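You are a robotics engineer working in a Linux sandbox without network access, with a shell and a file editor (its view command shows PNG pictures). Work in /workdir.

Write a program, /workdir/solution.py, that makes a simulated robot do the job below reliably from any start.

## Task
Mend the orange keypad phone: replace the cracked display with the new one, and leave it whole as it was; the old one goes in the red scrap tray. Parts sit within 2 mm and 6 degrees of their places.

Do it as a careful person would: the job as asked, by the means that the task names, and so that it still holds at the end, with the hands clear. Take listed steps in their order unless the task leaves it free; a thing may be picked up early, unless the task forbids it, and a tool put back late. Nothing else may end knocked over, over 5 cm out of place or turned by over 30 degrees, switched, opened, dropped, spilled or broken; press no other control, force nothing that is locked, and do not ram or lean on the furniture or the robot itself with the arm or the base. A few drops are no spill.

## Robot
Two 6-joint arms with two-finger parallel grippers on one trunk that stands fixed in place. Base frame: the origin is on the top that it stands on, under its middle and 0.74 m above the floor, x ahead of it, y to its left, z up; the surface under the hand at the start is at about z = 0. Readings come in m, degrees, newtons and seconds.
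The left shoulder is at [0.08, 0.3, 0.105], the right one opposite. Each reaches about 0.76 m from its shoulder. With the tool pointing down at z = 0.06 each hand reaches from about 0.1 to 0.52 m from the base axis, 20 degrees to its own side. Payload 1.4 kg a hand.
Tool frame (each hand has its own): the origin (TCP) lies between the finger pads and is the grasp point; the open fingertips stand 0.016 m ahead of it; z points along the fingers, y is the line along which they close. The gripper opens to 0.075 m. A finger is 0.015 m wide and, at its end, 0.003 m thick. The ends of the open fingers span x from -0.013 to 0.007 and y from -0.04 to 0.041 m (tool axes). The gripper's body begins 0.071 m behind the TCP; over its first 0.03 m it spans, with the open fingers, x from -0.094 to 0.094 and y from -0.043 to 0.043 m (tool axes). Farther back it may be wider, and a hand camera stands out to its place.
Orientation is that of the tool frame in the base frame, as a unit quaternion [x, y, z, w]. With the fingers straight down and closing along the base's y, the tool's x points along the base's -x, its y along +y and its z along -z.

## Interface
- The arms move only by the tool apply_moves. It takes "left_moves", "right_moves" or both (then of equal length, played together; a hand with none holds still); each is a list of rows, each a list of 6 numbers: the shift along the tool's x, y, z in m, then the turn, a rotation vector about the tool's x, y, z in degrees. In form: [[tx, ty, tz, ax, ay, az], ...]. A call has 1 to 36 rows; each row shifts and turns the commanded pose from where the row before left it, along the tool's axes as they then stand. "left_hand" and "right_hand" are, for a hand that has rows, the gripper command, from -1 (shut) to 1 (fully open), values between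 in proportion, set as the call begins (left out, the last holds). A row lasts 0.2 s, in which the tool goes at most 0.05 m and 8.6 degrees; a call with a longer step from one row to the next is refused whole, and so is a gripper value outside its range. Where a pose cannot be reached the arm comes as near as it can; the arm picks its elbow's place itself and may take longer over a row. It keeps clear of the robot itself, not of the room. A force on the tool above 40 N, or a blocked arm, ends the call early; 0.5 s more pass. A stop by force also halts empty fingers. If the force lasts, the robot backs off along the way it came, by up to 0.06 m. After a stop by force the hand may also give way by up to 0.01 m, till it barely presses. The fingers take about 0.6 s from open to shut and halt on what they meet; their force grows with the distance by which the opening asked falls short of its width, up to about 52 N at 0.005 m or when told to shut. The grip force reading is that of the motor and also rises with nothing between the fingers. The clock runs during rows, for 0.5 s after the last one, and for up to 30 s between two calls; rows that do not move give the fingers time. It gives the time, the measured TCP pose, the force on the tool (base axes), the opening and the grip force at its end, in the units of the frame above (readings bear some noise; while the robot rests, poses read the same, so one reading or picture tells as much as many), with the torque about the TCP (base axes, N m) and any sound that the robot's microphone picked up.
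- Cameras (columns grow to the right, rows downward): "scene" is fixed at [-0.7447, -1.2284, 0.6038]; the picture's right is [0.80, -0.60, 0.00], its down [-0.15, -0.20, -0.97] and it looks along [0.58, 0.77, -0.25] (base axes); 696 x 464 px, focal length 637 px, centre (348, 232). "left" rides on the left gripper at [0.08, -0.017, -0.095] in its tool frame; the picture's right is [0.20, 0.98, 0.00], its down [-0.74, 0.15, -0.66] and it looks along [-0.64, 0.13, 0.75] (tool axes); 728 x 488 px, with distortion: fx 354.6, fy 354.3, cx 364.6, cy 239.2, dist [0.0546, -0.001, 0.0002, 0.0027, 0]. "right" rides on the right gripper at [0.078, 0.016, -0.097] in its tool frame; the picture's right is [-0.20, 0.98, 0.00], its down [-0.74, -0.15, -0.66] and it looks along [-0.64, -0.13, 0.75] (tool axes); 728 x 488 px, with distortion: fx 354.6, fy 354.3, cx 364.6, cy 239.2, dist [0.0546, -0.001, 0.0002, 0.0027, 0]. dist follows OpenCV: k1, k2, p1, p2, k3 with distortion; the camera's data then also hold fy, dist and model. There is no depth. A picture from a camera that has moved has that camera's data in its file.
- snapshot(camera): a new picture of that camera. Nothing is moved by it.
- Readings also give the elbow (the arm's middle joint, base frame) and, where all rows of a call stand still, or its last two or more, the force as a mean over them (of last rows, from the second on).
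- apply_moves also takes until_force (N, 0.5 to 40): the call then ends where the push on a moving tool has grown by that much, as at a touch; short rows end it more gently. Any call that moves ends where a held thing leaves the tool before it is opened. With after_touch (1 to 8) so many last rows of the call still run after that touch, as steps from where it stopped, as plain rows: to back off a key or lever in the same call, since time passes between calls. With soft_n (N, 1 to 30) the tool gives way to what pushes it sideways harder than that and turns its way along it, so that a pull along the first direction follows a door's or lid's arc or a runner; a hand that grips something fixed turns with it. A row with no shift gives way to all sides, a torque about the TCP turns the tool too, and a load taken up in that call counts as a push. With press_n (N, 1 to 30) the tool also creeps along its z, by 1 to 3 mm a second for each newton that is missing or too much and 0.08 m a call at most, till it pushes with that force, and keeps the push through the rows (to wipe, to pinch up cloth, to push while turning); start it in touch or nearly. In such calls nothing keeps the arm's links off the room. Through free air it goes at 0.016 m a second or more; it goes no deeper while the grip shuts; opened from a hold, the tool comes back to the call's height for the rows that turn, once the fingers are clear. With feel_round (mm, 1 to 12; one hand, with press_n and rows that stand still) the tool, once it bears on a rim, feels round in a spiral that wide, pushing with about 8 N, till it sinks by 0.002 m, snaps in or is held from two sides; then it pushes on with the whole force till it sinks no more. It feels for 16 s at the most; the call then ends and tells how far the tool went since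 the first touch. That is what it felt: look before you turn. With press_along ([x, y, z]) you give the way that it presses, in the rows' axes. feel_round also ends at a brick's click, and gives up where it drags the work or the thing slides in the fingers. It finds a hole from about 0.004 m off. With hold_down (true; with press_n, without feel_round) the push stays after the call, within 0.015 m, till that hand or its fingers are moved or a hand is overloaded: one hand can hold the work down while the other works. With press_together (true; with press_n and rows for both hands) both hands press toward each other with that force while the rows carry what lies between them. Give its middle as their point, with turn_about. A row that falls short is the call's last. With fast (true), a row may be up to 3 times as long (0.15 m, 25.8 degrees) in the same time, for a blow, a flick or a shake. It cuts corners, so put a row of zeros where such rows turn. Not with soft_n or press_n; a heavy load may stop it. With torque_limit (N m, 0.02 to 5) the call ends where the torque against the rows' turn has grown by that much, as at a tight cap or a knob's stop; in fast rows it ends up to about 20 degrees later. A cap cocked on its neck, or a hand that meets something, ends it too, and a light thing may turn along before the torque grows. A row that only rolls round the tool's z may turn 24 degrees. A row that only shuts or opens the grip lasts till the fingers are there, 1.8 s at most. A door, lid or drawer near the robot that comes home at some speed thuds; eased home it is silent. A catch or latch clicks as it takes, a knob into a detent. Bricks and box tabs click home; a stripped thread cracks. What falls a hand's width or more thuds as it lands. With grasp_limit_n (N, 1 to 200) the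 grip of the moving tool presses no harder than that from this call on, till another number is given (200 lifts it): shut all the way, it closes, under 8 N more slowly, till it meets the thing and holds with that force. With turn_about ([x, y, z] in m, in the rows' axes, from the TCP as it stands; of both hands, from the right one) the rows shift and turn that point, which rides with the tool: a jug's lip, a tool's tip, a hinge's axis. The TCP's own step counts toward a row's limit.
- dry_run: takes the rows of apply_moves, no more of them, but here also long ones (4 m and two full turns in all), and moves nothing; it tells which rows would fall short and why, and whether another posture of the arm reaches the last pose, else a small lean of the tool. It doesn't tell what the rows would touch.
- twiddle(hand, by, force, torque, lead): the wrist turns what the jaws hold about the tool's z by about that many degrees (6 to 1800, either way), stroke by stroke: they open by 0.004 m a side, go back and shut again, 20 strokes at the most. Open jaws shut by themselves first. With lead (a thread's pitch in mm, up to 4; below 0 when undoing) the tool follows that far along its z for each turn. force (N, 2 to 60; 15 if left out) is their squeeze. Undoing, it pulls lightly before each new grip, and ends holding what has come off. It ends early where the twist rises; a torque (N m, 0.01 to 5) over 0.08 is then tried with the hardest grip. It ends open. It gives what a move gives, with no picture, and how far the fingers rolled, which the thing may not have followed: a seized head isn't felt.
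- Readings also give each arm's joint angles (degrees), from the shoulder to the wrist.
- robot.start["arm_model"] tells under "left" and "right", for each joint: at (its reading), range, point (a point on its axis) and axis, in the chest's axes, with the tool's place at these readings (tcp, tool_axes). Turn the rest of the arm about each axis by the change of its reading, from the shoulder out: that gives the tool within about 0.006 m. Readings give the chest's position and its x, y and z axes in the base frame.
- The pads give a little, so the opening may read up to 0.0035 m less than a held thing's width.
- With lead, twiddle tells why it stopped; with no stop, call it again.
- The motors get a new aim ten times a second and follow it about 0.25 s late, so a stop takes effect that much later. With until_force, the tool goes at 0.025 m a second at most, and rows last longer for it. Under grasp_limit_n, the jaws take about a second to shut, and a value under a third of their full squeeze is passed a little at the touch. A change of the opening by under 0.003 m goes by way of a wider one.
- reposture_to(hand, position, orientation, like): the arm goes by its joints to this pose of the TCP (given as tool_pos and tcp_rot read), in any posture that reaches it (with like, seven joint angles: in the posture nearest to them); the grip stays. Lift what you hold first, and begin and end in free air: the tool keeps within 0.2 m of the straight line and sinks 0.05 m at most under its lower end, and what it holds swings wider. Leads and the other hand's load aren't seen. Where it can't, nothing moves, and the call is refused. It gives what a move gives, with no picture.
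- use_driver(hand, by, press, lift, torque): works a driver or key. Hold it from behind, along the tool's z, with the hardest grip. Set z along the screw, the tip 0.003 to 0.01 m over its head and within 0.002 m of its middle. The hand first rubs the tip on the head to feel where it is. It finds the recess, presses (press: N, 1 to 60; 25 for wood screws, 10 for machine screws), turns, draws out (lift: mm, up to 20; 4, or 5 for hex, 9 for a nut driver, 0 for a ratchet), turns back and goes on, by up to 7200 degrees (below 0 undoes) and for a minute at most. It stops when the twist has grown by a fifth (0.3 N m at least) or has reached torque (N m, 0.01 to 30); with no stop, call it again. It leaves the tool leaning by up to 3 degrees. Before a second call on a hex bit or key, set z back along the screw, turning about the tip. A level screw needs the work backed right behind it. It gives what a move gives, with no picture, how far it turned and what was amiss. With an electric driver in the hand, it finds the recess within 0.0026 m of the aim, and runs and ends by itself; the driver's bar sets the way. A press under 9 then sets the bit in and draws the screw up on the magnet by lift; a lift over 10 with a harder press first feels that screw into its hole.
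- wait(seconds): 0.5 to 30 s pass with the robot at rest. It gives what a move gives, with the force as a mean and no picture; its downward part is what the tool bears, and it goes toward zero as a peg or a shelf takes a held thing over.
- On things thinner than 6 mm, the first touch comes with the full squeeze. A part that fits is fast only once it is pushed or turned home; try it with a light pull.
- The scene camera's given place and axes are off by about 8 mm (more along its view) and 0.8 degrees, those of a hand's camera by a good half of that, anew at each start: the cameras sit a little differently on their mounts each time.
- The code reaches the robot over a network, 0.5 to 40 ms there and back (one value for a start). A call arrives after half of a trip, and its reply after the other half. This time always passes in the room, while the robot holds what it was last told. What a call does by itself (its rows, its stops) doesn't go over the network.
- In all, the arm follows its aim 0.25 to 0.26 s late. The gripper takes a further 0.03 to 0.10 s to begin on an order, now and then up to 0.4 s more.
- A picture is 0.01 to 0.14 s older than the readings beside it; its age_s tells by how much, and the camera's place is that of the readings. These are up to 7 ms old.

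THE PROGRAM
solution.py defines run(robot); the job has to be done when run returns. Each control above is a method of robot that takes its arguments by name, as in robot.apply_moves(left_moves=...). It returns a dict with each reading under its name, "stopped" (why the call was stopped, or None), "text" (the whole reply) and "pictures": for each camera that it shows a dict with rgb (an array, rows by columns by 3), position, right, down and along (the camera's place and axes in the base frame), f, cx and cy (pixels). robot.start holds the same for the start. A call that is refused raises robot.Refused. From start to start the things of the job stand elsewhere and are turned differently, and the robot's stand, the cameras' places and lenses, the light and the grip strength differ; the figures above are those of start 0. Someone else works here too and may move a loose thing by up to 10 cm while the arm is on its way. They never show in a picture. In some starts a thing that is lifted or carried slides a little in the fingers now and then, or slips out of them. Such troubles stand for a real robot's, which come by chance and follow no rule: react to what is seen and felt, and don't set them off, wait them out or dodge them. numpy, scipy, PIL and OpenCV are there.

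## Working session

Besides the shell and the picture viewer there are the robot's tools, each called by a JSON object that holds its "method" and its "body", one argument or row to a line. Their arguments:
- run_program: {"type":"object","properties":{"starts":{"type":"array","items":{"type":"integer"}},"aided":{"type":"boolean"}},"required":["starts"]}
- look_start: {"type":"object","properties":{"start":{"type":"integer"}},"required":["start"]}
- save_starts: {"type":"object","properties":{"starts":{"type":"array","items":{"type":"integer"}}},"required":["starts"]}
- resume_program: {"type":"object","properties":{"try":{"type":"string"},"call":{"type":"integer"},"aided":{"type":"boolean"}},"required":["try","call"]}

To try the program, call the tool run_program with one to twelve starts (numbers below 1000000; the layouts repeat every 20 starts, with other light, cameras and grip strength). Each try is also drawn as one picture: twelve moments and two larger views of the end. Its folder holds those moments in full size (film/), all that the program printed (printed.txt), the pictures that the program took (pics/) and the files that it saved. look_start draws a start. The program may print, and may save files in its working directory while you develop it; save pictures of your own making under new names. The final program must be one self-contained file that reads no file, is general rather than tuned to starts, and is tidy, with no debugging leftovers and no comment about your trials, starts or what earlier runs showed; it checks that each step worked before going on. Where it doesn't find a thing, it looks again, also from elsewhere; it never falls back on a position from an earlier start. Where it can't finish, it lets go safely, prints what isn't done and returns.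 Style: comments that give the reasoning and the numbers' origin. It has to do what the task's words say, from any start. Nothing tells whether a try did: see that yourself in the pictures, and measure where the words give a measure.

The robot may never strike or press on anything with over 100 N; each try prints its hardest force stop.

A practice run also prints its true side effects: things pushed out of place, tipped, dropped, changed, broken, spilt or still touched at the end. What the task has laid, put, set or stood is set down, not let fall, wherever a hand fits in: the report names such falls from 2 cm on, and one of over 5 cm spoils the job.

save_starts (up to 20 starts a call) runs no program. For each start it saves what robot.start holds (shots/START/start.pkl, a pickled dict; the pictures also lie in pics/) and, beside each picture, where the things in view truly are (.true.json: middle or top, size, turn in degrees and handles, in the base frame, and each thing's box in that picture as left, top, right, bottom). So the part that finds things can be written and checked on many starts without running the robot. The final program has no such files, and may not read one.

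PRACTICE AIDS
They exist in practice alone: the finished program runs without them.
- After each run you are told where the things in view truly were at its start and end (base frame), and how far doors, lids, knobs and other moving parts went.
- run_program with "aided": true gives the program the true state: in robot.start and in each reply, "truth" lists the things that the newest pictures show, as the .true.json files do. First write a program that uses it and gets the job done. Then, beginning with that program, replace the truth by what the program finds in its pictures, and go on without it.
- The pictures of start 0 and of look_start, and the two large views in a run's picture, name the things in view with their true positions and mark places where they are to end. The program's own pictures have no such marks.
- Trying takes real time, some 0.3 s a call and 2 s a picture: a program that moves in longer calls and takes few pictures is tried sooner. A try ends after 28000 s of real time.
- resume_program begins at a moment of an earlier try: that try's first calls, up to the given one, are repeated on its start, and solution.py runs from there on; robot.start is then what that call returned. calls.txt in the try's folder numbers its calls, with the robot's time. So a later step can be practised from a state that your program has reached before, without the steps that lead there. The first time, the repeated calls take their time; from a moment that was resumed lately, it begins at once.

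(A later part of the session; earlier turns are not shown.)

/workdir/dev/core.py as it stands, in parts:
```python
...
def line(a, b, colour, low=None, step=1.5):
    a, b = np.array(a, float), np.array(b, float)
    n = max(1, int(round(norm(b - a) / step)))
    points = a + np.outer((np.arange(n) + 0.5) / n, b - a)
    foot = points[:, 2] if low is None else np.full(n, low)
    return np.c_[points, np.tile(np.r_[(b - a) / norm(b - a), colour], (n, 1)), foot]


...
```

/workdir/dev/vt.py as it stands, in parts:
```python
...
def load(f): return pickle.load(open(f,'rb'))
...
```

{"method": "run_program", "body": {
  "starts": [2],
  "aided": true
}}

```text
start 2: the program ran to its end; ended at 378 s after 372 calls; force stops 0; side effects: none; picture: runs/009_start2/film.png
truly, at the start (base frame, m): new display middle [0.165, 0.096, 0.016], turned -107.0 degrees; white key mat middle [0.234, 0.188, 0.038], turned -90.0 degrees; green keypad phone body middle [0.258, 0.188, 0.031], turned -90.0 degrees; orange front cover middle [0.258, 0.188, 0.036], turned -90.0 degrees; cracked display middle [0.282, 0.188, 0.036], turned -90.0 degrees; scrap tray top [0.328, 0.038, 0.004], turned -90.0 degrees; phone rebuild leaflet middle [0.527, -0.352, 0.133], turned -90.0 degrees; keypad phone leaflet middle [0.538, 0.23, 0.133], turned -90.0 degrees; stripped grey chassis middle [0.273, -0.352, 0.027], turned -90.0 degrees; beige parts board middle [0.258, 0.348, 0.007], turned -90.0 degrees; teal logic board middle [0.313, -0.141, 0.016], turned -90.0 degrees; white parts board middle [0.273, -0.187, 0.007], turned -90.0 degrees; square camera module middle [0.259, -0.179, 0.018], turned -90.0 degrees; blue earphone socket middle [0.259, -0.131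, 0.017], turned -90.0 degrees; green port board middle [0.213, -0.145, 0.016], turned -90.0 degrees; grey parts board middle [0.273, -0.517, 0.009], turned -90.0 degrees
truly, at the end (base frame, m): new display middle [0.165, 0.096, 0.016], turned -107.0 degrees; white key mat middle [0.223, 0.308, 0.018], turned -90.0 degrees; green keypad phone body middle [0.258, 0.188, 0.031], turned -90.0 degrees; steel display retainer middle [0.304, 0.353, 0.009], turned -90.0 degrees; orange front cover middle [0.242, 0.402, 0.011], turned -90.0 degrees; cracked display middle [0.329, 0.044, 0.006], turned -90.0 degrees; scrap tray top [0.328, 0.038, 0.004], turned -90.0 degrees; beige parts board middle [0.258, 0.348, 0.007], turned -90.0 degrees; phone rebuild leaflet middle [0.527, -0.352, 0.133], turned -90.0 degrees; stripped grey chassis middle [0.273, -0.352, 0.027], turned -90.0 degrees; teal logic board middle [0.313, -0.141, 0.016], turned -90.0 degrees; white parts board middle [0.273, -0.187, 0.007], turned -90.0 degrees; square camera module middle [0.259, -0.179, 0.018], turned -90.0 degrees; blue earphone socket middle [0.259, -0.131, 0.017], turned -90.0 degrees; green port board middle [0.213, -0.145, 0.016], turned -90.0 degrees; grey parts board middle [0.273, -0.517, 0.009], turned -90.0 degrees
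-0.5  1.5 -0. ] F1.3 | [ 2.6 -0.7  1.4 -0. ] F3.8
m (0, -2, 0) from [ 0.1 -1.8  4.3 -0.1] -> [ 0.7 -2.2  1.4 -0.1] F4.1 | [ 0.8 -2.1  1.4 -0. ] F5.4
m (0, 0, 2) from [-0.5 -0.4  3.6  1.9] -> [ 1.6 -1.2  1.5  2. ] F3.1 | [ 1.6 -1.4  1.4  2. ] F5.1
   see 0.92 302 PG [21.71  3.36 45.92  0.24  0.44  0.06] miss [ 0.17  0.67 -0.29  0.22  0.27  0.  ]
r grip [24.24  0.15 35.41  0.21  0.11  0.18]
   ! None [('heard', 'pop')]
   ! None [('heard', 'snap')]
r (0, 0, 0) from [-0.1 -0.1  5.9 -0.1] -> [ 0.6  0.1 -0.3 -0. ] F1.6 | [ 0.8  0.1 -0.4 -0. ] F3.4 | [ 0.7 -0.1 -0.5 -0. ] F5.2
   ! None [('heard', 'pop')]
   ! None [('heard', 'snap')]
r (1, 0, 0) from [ 0.7 -0.3  5.7 -0. ] -> [ 0.5  0.4  0.  -0. ] F1.2 | [ 0.7  0.3 -0.   0. ] F5.0 | [ 0.8  0.4 -0.1  0. ] F6.5
   ! None [('heard', 'pop')]
   ! None [('heard', 'snap')]
r (-1, 0, 0) from [-0.5 -0.6  6.1 -0.1] -> [ 0.1 -0.5  0.6 -0.1] F0.7 | [ 0.4 -0.4 -0.1 -0.1] F3.0 | [ 0.7 -0.  -0.3 -0.2] F4.0
   ! None [('heard', 'pop')]
   ! None [('heard', 'snap')]
r (0, 1, 0) from [-0.3  1.2  6.  -0.1] -> [0.7 0.8 1.3 0. ] F2.6 | [ 0.6  0.1 -0.3 -0. ] F4.0 | [ 0.6 -0.1 -0.3 -0. ] F5.3
   ! None [('heard', 'pop')]
   ! None [('heard', 'snap')]
r (2, 0, 0) from [ 2.3 -0.2  6.1 -0.1] -> [ 1.5  0.3  3.7 -0. ] F4.4 | [ 1.  -0.1  3.3 -0.1] F6.6 | [ 1.   0.4 -0.  -0. ] F5.6
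   ! None [('heard', 'pop')]
r (0, -2, 0) from [ 0.1 -2.3  6.  -0.1] -> [ 1.2 -2.6  3.8 -0.1] F4.1 | [ 1.2 -2.6  3.5 -0. ] F6.9 | [ 1.1 -2.5  3.4 -0. ] F8.7
r (0, 0, 2) from [-0.1  0.2  5.9  1.8] -> [ 0.5 -0.6  1.5  1.8] F1.6 | [ 0.5 -0.7  1.2  1.8] F3.1 | [ 0.3 -0.9  1.   1.8] F5.7
   see 0.96 298 PG [23.    5.05 47.01 -0.03  0.28 -0.04] miss [ 0.04  0.12 -0.06 -0.08 -0.04  0.01]
d grip [23.7  -0.19 35.34  0.02  0.07 -0.04]
d (0, 0, 0) from [-0.6  0.3  3.7 -0. ] -> [ 1.3 -0.7  1.6 -0. ] F0.9 | [ 1.3 -0.6  1.3  0.1] F4.3
d (1, 0, 0) from [ 1.4 -0.2  3.1 -0. ] -> [ 1.5  0.2  1.6 -0. ] F3.8 | [1.8 0.3 1.5 0.1] F5.5
d (-1, 0, 0) from [-0.4 -0.7  3.4  0. ] -> [ 1.3 -1.8  1.6  0. ] F3.6 | [ 1.5 -1.6  1.5  0.1] F4.8
d (0, 1, 0) from [ 1.4  0.3  4.2 -0. ] -> [ 0.8  0.4  0.8 -0. ] F1.6 | [ 0.8  0.6 -0.1  0.1] F4.9
d (2, 0, 0) from [ 2.6 -0.3  4.  -0. ] -> [ 1.7 -0.6  1.8 -0. ] F3.1 | [ 1.8 -0.5  1.7 -0. ] F5.8
d (0, -2, 0) from [-0.3 -2.2  4.  -0. ] -> [ 1.6 -2.9  1.7 -0. ] F4.4 | [ 1.8 -2.7  1.6  0. ] F5.7
d (0, 0, 2) from [0.6 0.3 4.4 2. ] -> [0.7 0.1 1.7 2. ] F3.5 | [ 0.7 -0.2  1.6  2. ] F6.1
skip q 2 [299.2  384.32  78.34] [-34.9   22.6   93.86  84.46  75.98  32.38]
```

```bash
cd /workdir; R=$(ls -d runs/* | tail -1); grep -v -E "settle|see" $R/printed.txt | sed 's/  */ /g' | head -n 40 | cut -c1-190; python3 - <<EOF
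import pickle,numpy as np
np.set_printoptions(precision=2,suppress=True,linewidth=200)
L=pickle.load(open('$R/fric.pk','rb'))
c=np.array([l[0] for l in L]); q=np.array([l[1] for l in L]); j=np.array([l[2] for l in L])
import matplotlib
EOF
```

```text
calib 0.9117647058823529
delta [ 0.21 -0.64 -0.21 -3.28 0.78 -0.21]
c grip [ 0.22 -0.15 31.31 -0.17 0.08 0.16]
 ! None [('heard', 'pop')]
 ! None [('heard', 'snap')]
c (0, 0, 0) from [0.2 0.2 8.9 0. ] -> [ 0.5 0.3 -0. 0. ] F1.5 | [ 0.5 0.1 -0.1 -0.1] F4.4 | [ 0.7 0.2 -0.1 0. ] F8.5 | [ 0.5 -0.1 -0.2 -0.1] F11.0
 ! None [('heard', 'pop')]
 ! None [('heard', 'snap')]
c (1, 0, 0) from [ 0.9 0.2 9.4 -0.1] -> [ 0.4 0.2 0.1 -0.1] F-0.5 | [ 0.6 0.4 -0.3 0. ] F5.4 | [ 0.7 0.3 -0.3 -0. ] F8.1 | [ 0.7 0.3 -0.4 -0. ] F11.4
 ! None [('heard', 'pop')]
 ! None [('heard', 'snap')]
c (-1, 0, 0) from [-1.3 -0.2 9.1 -0. ] -> [-0.1 0. 1. 0. ] F1.6 | [ 0.3 -0.5 0.1 0. ] F5.0 | [ 0.5 -0.4 -0.1 0. ] F7.9 | [ 0.5 -0.4 -0.3 -0.1] F10.7
 ! None [('heard', 'pop')]
 ! None [('heard', 'snap')]
c (0, 1, 0) from [-0.3 1.2 8.9 -0.1] -> [ 1. 1. 0.8 -0. ] F1.5 | [ 0.9 0.3 -0.1 -0.1] F3.3 | [ 1. 0.5 -0.2 0. ] F8.2 | [ 1.1 0.4 -0.3 0. ] F12.1
 ! None [('heard', 'pop')]
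c (2, 0, 0) from [ 2. 0.1 9.1 -0.1] -> [ 3.2 -0.4 2.5 -0.1] F3.1 | [ 3.1 -0.4 2.4 -0.1] F5.5 | [ 2.8 -0.8 0.8 -0. ] F7.8 | [ 2.9 -0.6 0.6 -0. ] F11.3
m grip [-23.95 0.48 35.25 0.07 0.25 0.06]
m (0, 0, 0) from [-0.3 -0.1 3.9 -0.2] -> [-0.2 0.2 1.2 -0.1] F2.0 | [0.1 0.2 1. 0. ] F4.4
m (1, 0, 0) from [ 1. 0.4 3.9 -0. ] -> [ 2.2 0.5 1.3 -0. ] F4.0 | [ 2.3 0.4 1.2 -0. ] F7.2
m (-1, 0, 0) from [-0.7 0.3 3.5 -0. ] -> [ 1. -1.4 1.3 -0. ] F4.0 | [ 1.1 -1.3 1.2 -0. ] F5.9
m (0, 1, 0) from [ 0.4 0.4 4.2 -0. ] -> [0.8 0.7 1.3 0.1] F3.1 | [ 0.6 0.2 1.1 -0. ] F3.3
m (2, 0, 0) from [ 2.3 0.4 4.5 -0. ] -> [ 2.5 -0.5 1.5 -0. ] F1.3 | [ 2.6 -0.7 1.4 -0. ] F3.8
m (0, -2, 0) from [ 0.1 -1.8 4.3 -0.1] -> [ 0.7 -2.2 1.4 -0.1] F4.1 | [ 0.8 -2.1 1.4 -0. ] F5.4
m (0, 0, 2) from [-0.5 -0.4 3.6 1.9] -> [ 1.6 -1.2 1.5 2. ] F3.1 | [ 1.6 -1.4 1.4 2. ] F5.1
r grip [24.24 0.15 35.41 0.21 0.11 0.18]
 ! None [('heard', 'pop')]
 ! None [('heard', 'snap')]
r (0, 0, 0) from [-0.1 -0.1 5.9 -0.1] -> [ 0.6 0.1 -0.3 -0. ] F1.6 | [ 0.8 0.1 -0.4 -0. ] F3.4 | [ 0.7 -0.1 -0.5 -0. ] F5.2
 ! None [('heard', 'pop')]
 ! None [('heard', 'snap')]
r (1, 0, 0) from [ 0.7 -0.3 5.7 -0. ] -> [ 0.5 0.4 0. -0. ] F1.2 | [ 0.7 0.3 -0. 0. ] F5.0 | [ 0.8 0.4 -0.1 0. ] F6.5
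 ! None [('heard', 'pop')]
 ! None [('heard', 'snap')]
r (-1, 0, 0) from [-0.5 -0.6 6.1 -0.1] -> [ 0.1 -0.5 0.6 -0.1] F0.7 | [ 0.4 -0.4 -0.1 -0.1] F3.0 | [ 0.7 -0. -0.3 -0.2] F4.0
 ! None [('heard', 'pop')]
 ! None [('heard', 'snap')]
r (0, 1, 0) from [-0.3 1.2 6. -0.1] -> [0.7 0.8 1.3 0. ] F2.6 | [ 0.6 0.1 -0.3 -0. ] F4.0 | [ 0.6 -0.1 -0.3 -0. ] F5.3
 ! None [('heard', 'pop')]
 ! None [('heard', 'snap')]Traceback (most recent call last):
  File "<stdin>", line 5, in <module>
ModuleNotFoundError: No module named 'matplotlib'
```

```bash
cd /workdir
python3 - <<'EOF'
import pickle,numpy as np
np.set_printoptions(precision=2,suppress=True,linewidth=200)
L=pickle.load(open('/workdir/runs/009_start2/fric.pk','rb'))
c=np.array([l[0] for l in L]); q=np.array([l[1] for l in L]); j=np.array([l[2] for l in L])
import cv2
im=np.full((640,1500,3),255,np.uint8)
for k in range(6):
    pre=c[1:,k]-q[:-1,k]; post=c[1:,k]-q[1:,k]
    ox,oy=250+500*(k%3),160+320*(k//3)
    cv2.line(im,(ox-240,oy),(ox+240,oy),(0,0,0)); cv2.line(im,(ox,oy-150),(ox,oy+150),(0,0,0))
    for t in (-1,-.5,.5,1): cv2.line(im,(ox+int(t*130),oy-3),(ox+int(t*130),oy+3),(0,0,0))
    for t in (-.4,-.2,.2,.4): cv2.line(im,(ox-3,oy-int(t*300)),(ox+3,oy-int(t*300)),(0,0,0))
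    for a,b in zip(pre,post): cv2.circle(im,(int(ox+a*130),int(oy-b*300)),3,(0,0,200),-1)
    cv2.putText(im,'joint %d'%k,(ox-230,oy-130),0,.5,(0,0,0))
cv2.imwrite('/workdir/v/m.jpg',im)
print((j-q).mean(0),(j-q).std(0))
EOF
```

```text
[ 0.05  0.02 -0.01 -0.01  0.01  0.05] [0.05 0.05 0.05 0.06 0.05 0.07]
```

View /workdir/v/m.jpg

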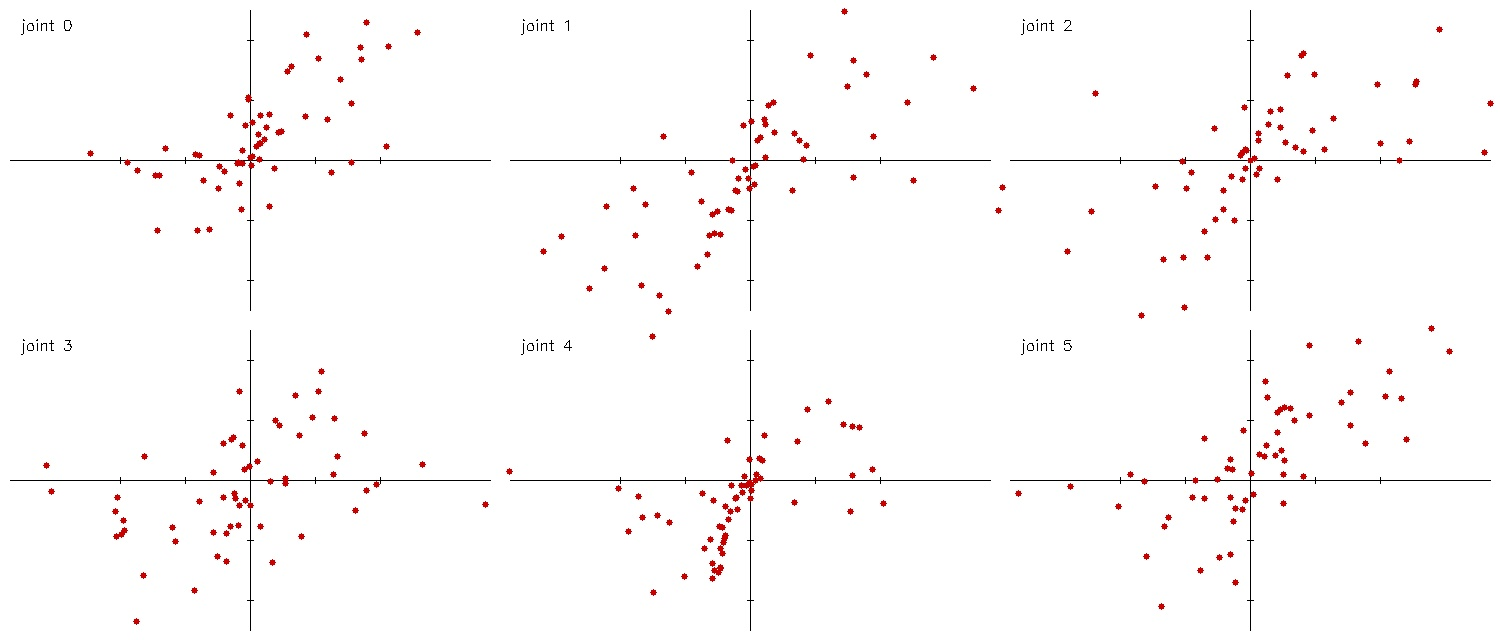

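```bash
cd /workdir; ls dev runs; cat dev/core.py
```

```text
dev:
ba_fing.py
ba_in.py
ba_phone.py
core.py
e1.py
fing.pkl
hand.py
in.pkl
kin.py
lib0.py
mc.py
mont.py
ph.pkl
vt.py
x.py

runs:
002_start2
003_start2
004_start2
005_start0
005_start1
005_start11
005_start18
005_start5
005_start8
006_start2
007_start2
008_start2
009_start2
import cv2
import numpy as np
from scipy.spatial.transform import Rotation

# ------------------------------------------------------------------ geometry
# Lengths are in mm and angles in degrees; a pose is a 4 x 4 matrix.

inv = np.linalg.inv
norm = np.linalg.norm


def pose(x=0.0, y=0.0, z=0.0, rx=0.0, ry=0.0, rz=0.0):
    """The pose of a shift and a rotation vector."""
    m = np.eye(4)
    m[:3, :3] = Rotation.from_rotvec([rx, ry, rz], degrees=True).as_matrix()
    m[:3, 3] = x, y, z
    return m


def six(m):
    """The shift and the rotation vector of a pose."""
    return np.r_[m[:3, 3], Rotation.from_matrix(m[:3, :3]).as_rotvec(degrees=True)]


def carry_points(m, points):
    return np.asarray(points, float) @ m[:3, :3].T + m[:3, 3]


def yaw_of(m):
    return np.degrees(np.arctan2(m[1, 0], m[0, 0]))


def tilt_of(m):
    return np.degrees(np.arccos(np.clip(m[2, 2], -1, 1)))


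# ------------------------------------------------------------------ outlines
# An outline is a table with one row for each point on a thing's edges:
# place (3), direction (3; seen from above the inside lies on its left),
# colour weights (3; on log RGB, the inside scores higher), and the height of the
# edge that shows instead where the wall faces the camera (nan: none shows).

BRIGHT = np.array([1, 1, 1]) / 3
DARK = -BRIGHT


def line(a, b, colour, low=None, step=1.5):
    a, b = np.array(a, float), np.array(b, float)
    n = max(1, int(round(norm(b - a) / step)))
    points = a + np.outer((np.arange(n) + 0.5) / n, b - a)
    foot = points[:, 2] if low is None else np.full(n, low)
    return np.c_[points, np.tile(np.r_[(b - a) / norm(b - a), colour], (n, 1)), foot]


def arc(x, y, z, radius, start, end, colour, low=None, step=1.5):
    n = max(2, int(round(np.radians(end - start) * radius / step)))
    t = np.radians(start + (end - start) * (np.arange(n) + 0.5) / n)
    return np.c_[x + radius * np.cos(t), y + radius * np.sin(t), np.full(n, z), -np.sin(t), np.cos(t),
                 np.zeros(n), np.tile(colour, (n, 1)), np.full(n, z if low is None else low)]


def box(x0, x1, half, z, colour, radius=1.0, low=None, sides='FLNR', step=1.5):
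    """The Far, Left, Near and Right edges of a rectangle; small corners are left out."""
    r = radius
    ends = {'F': ((x1, r - half), (x1, half - r)), 'L': ((x1 - r, half), (x0 + r, half)),
            'N': ((x0, half - r), (x0, r - half)), 'R': ((x0 + r, -half), (x1 - r, -half))}
    rows = [line((*ends[s][0], z), (*ends[s][1], z), colour, low, step) for s in sides]
    if r > 3:
        middles = (x1 - r, half - r), (x0 + r, half - r), (x0 + r, r - half), (x1 - r, r - half)
        rows += [arc(*m, z, r, 90 * i, 90 * i + 90, colour, low, step) for i, m in enumerate(middles)]
    return np.vstack(rows)


def hole(outline):
    """The same edges as the rim of an opening: their walls face inward."""
    return outline * np.r_[1, 1, 1, -1, -1, -1, 1, 1, 1, 1]


# ------------------------------------------------------------------ pictures

class Picture:
    """A picture with its lens. Poses given to it are in the camera's frame."""

    def __init__(self, data):
        self.rgb = np.ascontiguousarray(data['rgb']).astype(np.float32)
        self.focal = np.array([data['f'], data.get('fy', data['f'])])
        self.centre = np.array([data['cx'], data['cy']])
        self.dist = np.array(data.get('dist', np.zeros(5)), float)
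        self.hidden = np.zeros(self.rgb.shape[:2], np.uint8)

    def project(self, points):
        depth = np.maximum(points[..., 2], 1.0)
        x, y = points[..., 0] / depth, points[..., 1] / depth
        k1, k2, p1, p2, k3 = self.dist
        r = np.minimum(x * x + y * y, 4.0)      # the lens formula holds only within the view
        gain = 1 + r * (k1 + r * (k2 + r * k3))
        return np.stack([x * gain + 2 * p1 * x * y + p2 * (r + 2 * x * x),
                         y * gain + 2 * p2 * x * y + p1 * (r + 2 * y * y)], -1) * self.focal + self.centre

    def sample(self, image, uv, outside=0):
        uv = uv.astype(np.float32)
        return cv2.remap(image, uv[..., 0], uv[..., 1], cv2.INTER_LINEAR,
                         borderMode=cv2.BORDER_CONSTANT, borderValue=(outside,) * 3)

    def shadow(self, at, solids, margin=2):
        """The pixels that convex solids (lists of corners) cover."""
        mask = np.zeros_like(self.hidden)
        for corners in solids:
            hull = cv2.convexHull(self.project(carry_points(at, corners)).round().astype(np.int32))
            cv2.fillConvexPoly(mask, hull, 255)
            cv2.polylines(mask, [hull], True, 255, 2 * margin + 1)
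        return mask

    def edges_in_view(self, outline, at, hidden):
        """An outline's visible points, with their pixels, outward normals and colours."""
        points, along = outline[:, :3].copy(), outline[:, 3:6]
        eye = inv(at)[:3, 3] - points
        facing = eye[:, 0] * along[:, 1] - eye[:, 1] * along[:, 0] > 0
        points[facing, 2] = outline[facing, 9]
        keep = np.isfinite(points[:, 2])
        points, along, colour = points[keep], along[keep], outline[keep, 6:9]
        uv = self.project(carry_points(at, points))
        way = self.project(carry_points(at, points + 0.1 * along)) - uv
        way /= norm(way, axis=1, keepdims=True) + 1e-9
        normal = np.c_[-way[:, 1], way[:, 0]]
        if not len(uv):
            return points, uv, normal, colour
        keep = self.sample(hidden, uv[None] + np.array([-2.5, 0, 2.5])[:, None, None] * normal, 255).max(0) == 0
        return points[keep], uv[keep], normal[keep], colour[keep]

    def find_edges(self, uv, normal, colour, reach, hidden):
        """For each point the offset (px, along its normal) and the contrast of the best edge."""
        steps = np.arange(-reach - 3, reach + 3.1, 0.5)
        line_uv = uv[:, None] + steps[:, None] * normal[:, None]
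        side = (normal[:, ::-1] * [1, -1])[:, None]
        rgb = sum(self.sample(self.rgb, line_uv + k * side) for k in (-1, 0, 1)) / 3
        # Ratios of colours don't change with light or colour cast; 15 levels damp the grain in the dark.
        score = np.einsum('nsc,nc->ns', np.log(rgb + 15), colour)
        fall = score[:, 4:-8] - score[:, 8:-4]
        fall[(self.sample(hidden, line_uv, 255) > 0)[:, 6:-6]] = 0
        padded = np.pad(fall, ((0, 0), (1, 1)), mode='edge')
        peak = (fall >= padded[:, :-2]) & (fall >= padded[:, 2:])
        nearness = 1 - 0.6 * np.abs(steps[6:-6]) / reach
        best = np.argmax(peak * np.tanh(fall / 0.3) * nearness, axis=1)
        rows = np.arange(len(uv))
        # The log pulls a peak toward the dark side, so the edge is placed where the plain colours cross halfway.
        near = rgb[rows[:, None], best[:, None] + 6 + np.arange(-3, 4)]
        jump = near[:, 0] - near[:, -1]
        share = np.einsum('nsc,nc->ns', near - near[:, -1:], jump) / ((jump ** 2).sum(1)[:, None] + 1e-6)
        return steps[best + 6] + 0.5 * (share.clip(0, 1).sum(1) - 3.5), fall[rows, best]

    def search(self, outline, guesses, shifts, slack, hidden=None):
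        """Tries every guess with every shift (along its own axes); returns (score, pose) for each guess, best first.

        An edge counts if it lies within slack px of where the outline puts it."""
        hidden = self.hidden if hidden is None else self.hidden | hidden
        logs = np.log(cv2.blur(self.rgb, (3, 3)) + 15)
        logs[hidden > 0] = np.nan
        found = []
        for guess in guesses:
            points, _, normal, colour = self.edges_in_view(outline, guess, np.zeros_like(hidden))
            if len(points) < 12:
                continue
            uv = self.project(carry_points(guess, points[None] + shifts[:, None]))
            step = self.sample(logs, uv - slack * normal, np.nan) - self.sample(logs, uv + slack * normal, np.nan)
            votes = np.tanh(np.einsum('snc,nc->sn', step, colour) / 0.2)
            scores = np.nansum(votes, axis=1) / len(points)
            found.append((scores.max(), guess @ pose(*shifts[scores.argmax()])))
        return sorted(found, key=lambda item: -item[0])

    def fit(self, outline, guess, spread, reaches=(8, 5, 3, 2), hidden=None):
        """Moves a pose till the outline lies on the picture's edges.

        spread says how far the guess may be off, along and about the thing's own axes.
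        Returns the pose, the share of the visible points that lie on an edge, and their number."""
        hidden = self.hidden if hidden is None else self.hidden | hidden
        at, stiffness = guess, np.diag(1 / np.square(np.array(spread, float)))
        for reach in reaches:
            points, uv, normal, colour = self.edges_in_view(outline, at, hidden)
            if len(points) < 12:
                return at, 0.0, 0
            offset, contrast = self.find_edges(uv, normal, colour, reach, hidden)
            goal = uv + offset[:, None] * normal
            # Neighbouring points err alike, so each counts as if good to only 1 px.
            trust = np.clip((contrast - 0.03) / 0.1, 0, 1)
            for width in (0.6 * reach, 0.4 * reach, 0.3 * reach):
                here = self.project(carry_points(at, points))
                miss = ((goal - here) * normal).sum(1)
                slopes = np.stack([((self.project(carry_points(at @ nudge, points)) - here) * normal).sum(1)
                                   for nudge in NUDGES], 1) / 0.01
                weight = trust / (1 + (miss / width) ** 2) ** 2
                step = np.linalg.solve(slopes.T @ (slopes * weight[:, None]) + stiffness,
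                                       slopes.T @ (weight * miss) - stiffness @ six(inv(guess) @ at))
                at = at @ pose(*step)
        hits = (trust > 0.3) & (np.abs(miss - slopes @ step) < 1.0)
        return at, hits.mean(), int(hits.sum())


NUDGES = [pose(*row) for row in 0.01 * np.eye(6)]


def lattice(x, y, z, step):
    """All shifts within +-x, +-y and +-z, a step apart."""
    axes = [step * np.arange(-int(r / step), int(r / step) + 1) for r in (x, y, z)]
    return np.stack(np.meshgrid(*axes), -1).reshape(-1, 3)
```

```bash
cd /workdir; cat dev/hand.py dev/x.py dev/e1.py
```

```text
# ------------------------------------------------------------------ the arm
# The grip frame has its origin between the fingers' ends, y along their closing and z up
# along them, so it lies like the base frame when the hand points down.

TOOL_TO_GRIP = pose(1.2, 0, 15.6, 0, 180, 0)
WIDEST = 75.0
STILL = [0.0] * 6


class Arm:
    """The left arm's kinematics, from the model that the robot gives."""
    JOINTS = [0, 1, 3, 4, 5, 6]     # the third of the seven readings is a dummy

    def __init__(self, start):
        model = start['arm_model']['left']
        chest = np.array(start['chest position'])
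        self.home = np.array(model['at'])[self.JOINTS]
        self.limits = np.array(model['range'])[self.JOINTS]
        self.points = 1000 * (np.array(model['point'])[self.JOINTS] + chest)
        self.axes = np.array(model['axis'])[self.JOINTS]
        self.axes /= norm(self.axes, axis=1, keepdims=True)
        tool = pose(*1000 * (model['tcp'] + chest))
        tool[:3, :3] = Rotation.from_matrix(np.transpose(model['tool_axes'])).as_matrix()
        self.grip = tool @ TOOL_TO_GRIP

    def chain(self, angles):
        """The grip's pose, and its slopes (mm and degrees for each degree of a joint)."""
        turns = Rotation.from_rotvec(self.axes * (angles - self.home)[:, None], degrees=True).as_matrix()
        at, axes, points = np.eye(4), [], []
        for axis, point, turn in zip(self.axes, self.points, turns):
            axes.append(at[:3, :3] @ axis)
            points.append(carry_points(at, point))
            at = at @ np.vstack([np.c_[turn, point - turn @ point], [0, 0, 0, 1]])
        at = at @ self.grip
        return at, np.c_[np.radians(np.cross(axes, at[:3, 3] - points)), axes].T

    def solve(self, goal):
        """The joint angles for a pose of the grip, or None."""
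        angles = self.home.copy()
        for _ in range(60):
            at, slopes = self.chain(angles)
            miss = offset(at, goal)
            if np.abs(miss).max() < 1e-3:
                return angles
            step = np.linalg.solve(slopes.T @ slopes + 1e-4 * np.eye(6), slopes.T @ miss)
            angles = angles + step * min(1, 20 / np.abs(step).max())
        return None


def offset(a, b):
    """The shift and turn, in base axes, that take pose a to pose b."""
    return np.r_[b[:3, 3] - a[:3, 3], six(b @ inv(a))[3:]]


def moved(at, change):
    """A pose shifted and turned on the spot, in base axes."""
    out = pose(0, 0, 0, *change[3:]) @ at
    out[:3, 3] = at[:3, 3] + change[:3]
    return out
import pickle
np.set_printoptions(precision=2, suppress=True, linewidth=170)
from scipy.optimize import least_squares
FV = dict(E=(-6.26,13.99,42.6), D=(-6.11,7.54,26.86), A=(-6.13,2.6,-0.76), B=(-5.52,-0.07,0), C=(5.51,-0.12,0), F=(29.63,0.67,26.6))
def finger_outline(w):
    rows = []
    for sg in (-1, 1):
        v = {k: np.array([p[0], sg*(w/2+p[1]), p[2]+2]) for k, p in FV.items()}
        for a, b in ('ED', 'DA', 'AB', 'BC', 'CF'):
            t = 0.25 if a == 'A' else 0.1
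            o = line(v[a]+t*(v[b]-v[a]), v[b]-t*(v[b]-v[a]), [0.3, -1.3, 0], step=0.7 if a == 'A' else 1.5)
            o[:, 3:6] *= sg
            rows.append(o)
    return np.vstack(rows)
def finger_solids(w):
    return [[(x, s*(w/2+y), z+2) for x, y, z in part] for s in (-1, 1) for part in (
        [(-6,0,0),(6,0,0),(-6,2.6,-1),(6,2.6,0),(-6,7.5,27),(30,0,27),(-6,0,27)],
        [(-6,7.5,27),(30,0,27),(-6,0,27),(-7,32,80),(60,0,70),(-7,0,80)])]
OR = np.array([1,0,-1.]); BL = np.array([0,-1.,1])
PLATE = np.vstack([box(-84.6,84.6,39.67,7.6,BL,5,0.85,step=2.5)]+[arc(a*78.86,b*33.97,9.14,3.0,0,360,BRIGHT,step=1.8) for a in (-1,1) for b in (-1,1)])
COVER = np.vstack([box(-56,56,24.97,40.35,OR,11.46,30.7,step=2), box(5.69,47.06,18.7,41,-OR,2.5)])
KEYS = np.vstack([box(-43.33+i*7.914,-43.33+i*7.914+6.774,4.86,41.25,BRIGHT,1.2,np.nan)+np.r_[0,j*10.867,np.zeros(8)] for i in range(5) for j in (-1,0,1)])
class H:
    def __init__(s, robot):
        s.r = robot; s.rep = robot.start; s.arm = Arm(robot.start) if 'arm_model' in robot.start else None
        s.cmd = s.reading(); s.delta = np.zeros(6); s.obs = []; s.local = np.zeros(6); s.n = 0
        GC = pose(-78.8,-17,110.6); GC[:3,:3] = Rotation.from_matrix(np.array([[-0.20,0.98,0],[0.74,0.15,0.66],[0.64,0.13,-0.75]]).T).as_matrix()
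        s.CG = inv(GC); s.T = {}
    def reading(s):
        m = pose(*1000*np.array(s.rep['left_tool_pos'])); m[:3,:3] = Rotation.from_quat(s.rep['left_tcp_rot']).as_matrix()
        return m@TOOL_TO_GRIP
    def at(s): return moved(s.arm.chain(s.arm.solve(s.reading())+s.delta)[0], s.local)
    def to_read(s, goal): return s.arm.chain(s.arm.solve(moved(goal, -s.local))-s.delta)[0]
    def w(s): return 1000*s.rep['left_opening']
    def drive(s, cmd, step=25, pad=0, width=None, **kw):
        ch = offset(s.cmd, cmd); n = int(max(1, np.ceil(norm(ch[:3])/step), np.ceil(norm(ch[3:])/7)))
        way = [moved(s.cmd, ch*i/n)@inv(TOOL_TO_GRIP) for i in range(n+1)]
        rows = [[float(v) for v in six(inv(a)@b)*[.001,.001,.001,1,1,1]] for a, b in zip(way, way[1:])]+[STILL]*pad
        if width is not None: kw['left_hand'] = float(np.clip(width/37.5-1, -1, 1))
        s.rep = s.r.apply_moves(left_moves=rows, **kw); s.cmd = cmd
        odd = [(k, v) for k, v in s.rep.items() if 'reach' in k or 'sound' in k or 'heard' in k]
        if s.rep['stopped'] or odd: print('   !', s.rep['stopped'], odd)
        if s.rep['stopped'] or any('reach' in k for k in s.rep): s.cmd = s.reading()
    def go(s, goal, tol=None, **kw):
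        g = s.to_read(goal); s.drive(g, **kw); log = []
        for i in range(6 if tol else 0):
            e = offset(s.reading(), g); log.append(round(float(norm(e[:3])), 1))
            if norm(e[:3]) < tol: break
            s.drive(moved(s.cmd, np.r_[0.8*e[:3], 0, 0, 0]))
        pass
    def snap(s, name):
        rep = s.r.snapshot(camera='left'); d = rep['pictures']['left']; s.n += 1
        if 'truth' in rep: s.T.update({t['name']: t for t in rep['truth']})
        cv2.imwrite(name+'.png', d['rgb'][..., ::-1])
        pickle.dump(dict(pic=d, last={k: v for k, v in s.rep.items() if k != 'pictures'}, truth=rep.get('truth'), CG=s.CG, at=s.at(), WP=getattr(s, 'WP', None)), open(name+'.pkl', 'wb'))
        P = Picture(d); P.hidden = P.shadow(s.CG, finger_solids(s.w()), 3); return P
    def calibrate(s, P):
        o = finger_outline(s.w()); P.hidden[:] = 0
        at = P.search(o, [s.CG], lattice(13,13,13,1.5), 3)[0][1]
        s.CG, sh, n = P.fit(o, at, (3,3,3,.3,.3,.3), (5,3,2)); print('calib', sh)
        P.hidden = P.shadow(s.CG, finger_solids(s.w()), 3)
    def see(s, P, o, first=False, hidden=None):
        g = s.CG@inv(s.at())@s.WP
        if first:
            oc = np.vstack([COVER]); g = P.search(oc, [g@pose(rz=a) for a in (-4,-2,0,2,4)], lattice(20,20,12,2), 4)[0][1]
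            g = P.fit(oc, g, (5,5,5,4,4,4), (8,6,4,3))[0]
        at, sh, n = P.fit(o, g, (3,3,3,2,2,2), (4,3,2), hidden)
        PG = inv(at)@s.CG; print('   see', round(sh, 2), n, 'PG', six(PG), 'miss', offset(s.at(), s.WP@PG))
        s.obs.append((s.arm.solve(s.reading()), PG))
        def res(v): return np.r_[np.concatenate([offset(s.arm.chain(q+v[:6])[0], pose(v[6],v[7],v[9],0,0,v[8])@pg)/[.7,.7,.7,.3,.3,.3] for q, pg in s.obs]), v[:6]/2, v[8]/2, v[9]/4]
        v = least_squares(res, np.r_[s.delta, s.WP[:2,3], 0, 0]).x
        s.delta = v[:6]; s.WP = pose(v[6],v[7],v[9],0,0,v[8]); s.local = np.zeros(6); s.local = offset(s.at(), s.WP@PG)
        return at
    def st(s, tag):
        print(tag, 'PG', six(inv(s.WP)@s.at()), 'lag', offset(s.reading(), s.cmd)[:3], 'F', s.rep['left_wrist_force'], 'w', round(s.w(), 1), s.rep['left_grip_force'])
    def truth(s, *names):
        for t in s.rep.get('truth', []):
            if any(n in t['name'] for n in names): print('     T', t['name'], t.get('centre'), t['yaw'], t.get('tilt'), t.get('foot_top_z'))
def begin(robot):
    h = H(robot); T = {t['name']: t for t in robot.start['truth']}; h.T = T
    c = T['orange front cover']['centre']; h.WP = pose(1000*c[0], 1000*c[1], 0)
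    h.go(h.WP@pose(-10,0,100)); P = h.snap('s1'); h.calibrate(P)
    ALL = np.vstack([PLATE, COVER, KEYS]); h.see(P, ALL, True)
    h.go(h.WP@pose(0,0,55)); h.see(h.snap('s2'), ALL)
    print('delta', h.delta)
    return h

def views(h, tag, target, specs):
    for i, (yaw, tilt, dist) in enumerate(specs):
        R = pose(rz=yaw)@pose(ry=tilt); c = inv(h.CG)[:3,3]
        d = np.array([0.40, 0.10, -0.91]); g = R.copy(); g[:3,3] = np.array(target)-R[:3,:3]@(d*dist+c)
        g = h.WP@g; q = h.arm.solve(g)
        if q is None or (q < h.arm.limits[:,0]+3).any() or (q > h.arm.limits[:,1]-4).any() or g[2,3] < 46: print('skip', tag, i, g[:3,3], q); continue
        h.go(g, pad=1); h.snap('%s%d' % (tag, i))
def lower(h, depth=6):
    h.drive(moved(h.cmd, np.r_[0,0,-depth,0,0,0]), step=2, pad=2)
GR = np.array([-.5,1,-.5])
PCB = box(-53.5,53.5,22.47,34,GR,8.9,step=2)
DOMES = np.vstack([arc(-40.5+9*i,11*j,34.63,2.68,0,360,DARK,step=2) for i in range(4) for j in (-1,0,1)])
def cube(x0,x1,hw,z0,z1): return [(x,y,z) for x in (x0,x1) for y in (-hw,hw) for z in (z0,z1)]
def run(robot):
    h = begin(robot); ALL = np.vstack([PLATE, COVER, KEYS]); W = lambda *a, **k: h.WP@pose(*a, **k)
    log = []; drive = h.drive
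    def d2(*a, **k):
        drive(*a, **k); log.append((h.arm.solve(h.cmd), h.arm.solve(h.reading()), np.array(h.rep['left_joint angles'])[Arm.JOINTS], h.rep['left_wrist_force']))
    h.drive = d2
    rng = np.random.default_rng(0); c0 = h.cmd
    for i in range(60): h.drive(moved(c0, np.r_[rng.uniform(-1,1,3)*(3 if i < 40 else 1), rng.uniform(-1,1,3)*(0.7 if i < 40 else 0.2)]), pad=0)
    pickle.dump(log, open('fric.pk', 'wb'))
    def rel(): return six(inv(h.WP)@h.at())
    def test(tag, x, z, w, o, solid, offs, push, up):
        h.go(W(x,0,48), width=w+12, pad=2); h.see(h.snap(tag+'_a'), o)
        h.go(W(x,0,z), tol=0.6); h.drive(h.cmd, width=0, pad=5); g0 = rel(); print(tag, 'grip', g0)
        GP = inv(h.at())@h.WP
        for k, (dx, dy, rz) in enumerate(offs):
            h.go(W(g0[0],g0[1],g0[2]+up+3), step=3)
            h.go(W(g0[0]+dx,g0[1]+dy,g0[2]+up,rz=rz), tol=0.4); a = rel()-g0; tr = []
            for dz in push:
                h.drive(moved(h.cmd, np.r_[0,0,-dz,0,0,0]), step=1.5, pad=1); b = rel()-g0
                tr.append('%s F%.1f' % (b[[0,1,2,5]].round(1), h.rep['left_wrist_force'][2]))
            print(tag, (dx,dy,rz), 'from', a[[0,1,2,5]].round(1), '->', ' | '.join(tr))
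        h.go(W(x,0,55), step=5)
    def lay(tag, x, y, z, w, name, yaw=0):
        h.go(W(x,y,55,rz=yaw)); h.go(W(x,y,z+3,rz=yaw), step=10); h.snap(tag+'_pre'); lower(h)
        h.drive(h.cmd, width=w+10, pad=3); h.go(W(x,y,45,rz=yaw)); h.snap(tag+'_laid'); h.go(W(x,y,60), width=75)
    offs = [(0,0,0),(1,0,0),(-1,0,0),(0,1,0),(2,0,0),(0,-2,0),(0,0,2)]
    test('c', 0, 31.5, 50, ALL, None, offs[:5], (11,3,4,4), 9); lay('c', -15, 213, 6, 50, 'cover')
    test('m', -24, 35.3, 36, np.vstack([PLATE, KEYS]), None, offs, (6,3), 4); lay('m', -35, 119, 14, 36, 'mat')
    test('r', 24, 35, 40, np.vstack([PLATE,PCB,DOMES]), None, offs, (8,3,3), 6); lay('r', 50, 163, 6.5, 40, 'retainer')
    test('d', 24, 35, 34, np.vstack([PLATE,PCB,DOMES]), None, offs, (6,3), 4); lay('d', 70, -150, 5, 34, 'cracked')
    h.go(W(0,100,70))
    views(h, 'q', (10,165,10), [(0,0,200),(0,15,190),(70,25,200),(70,-10,220)])
```

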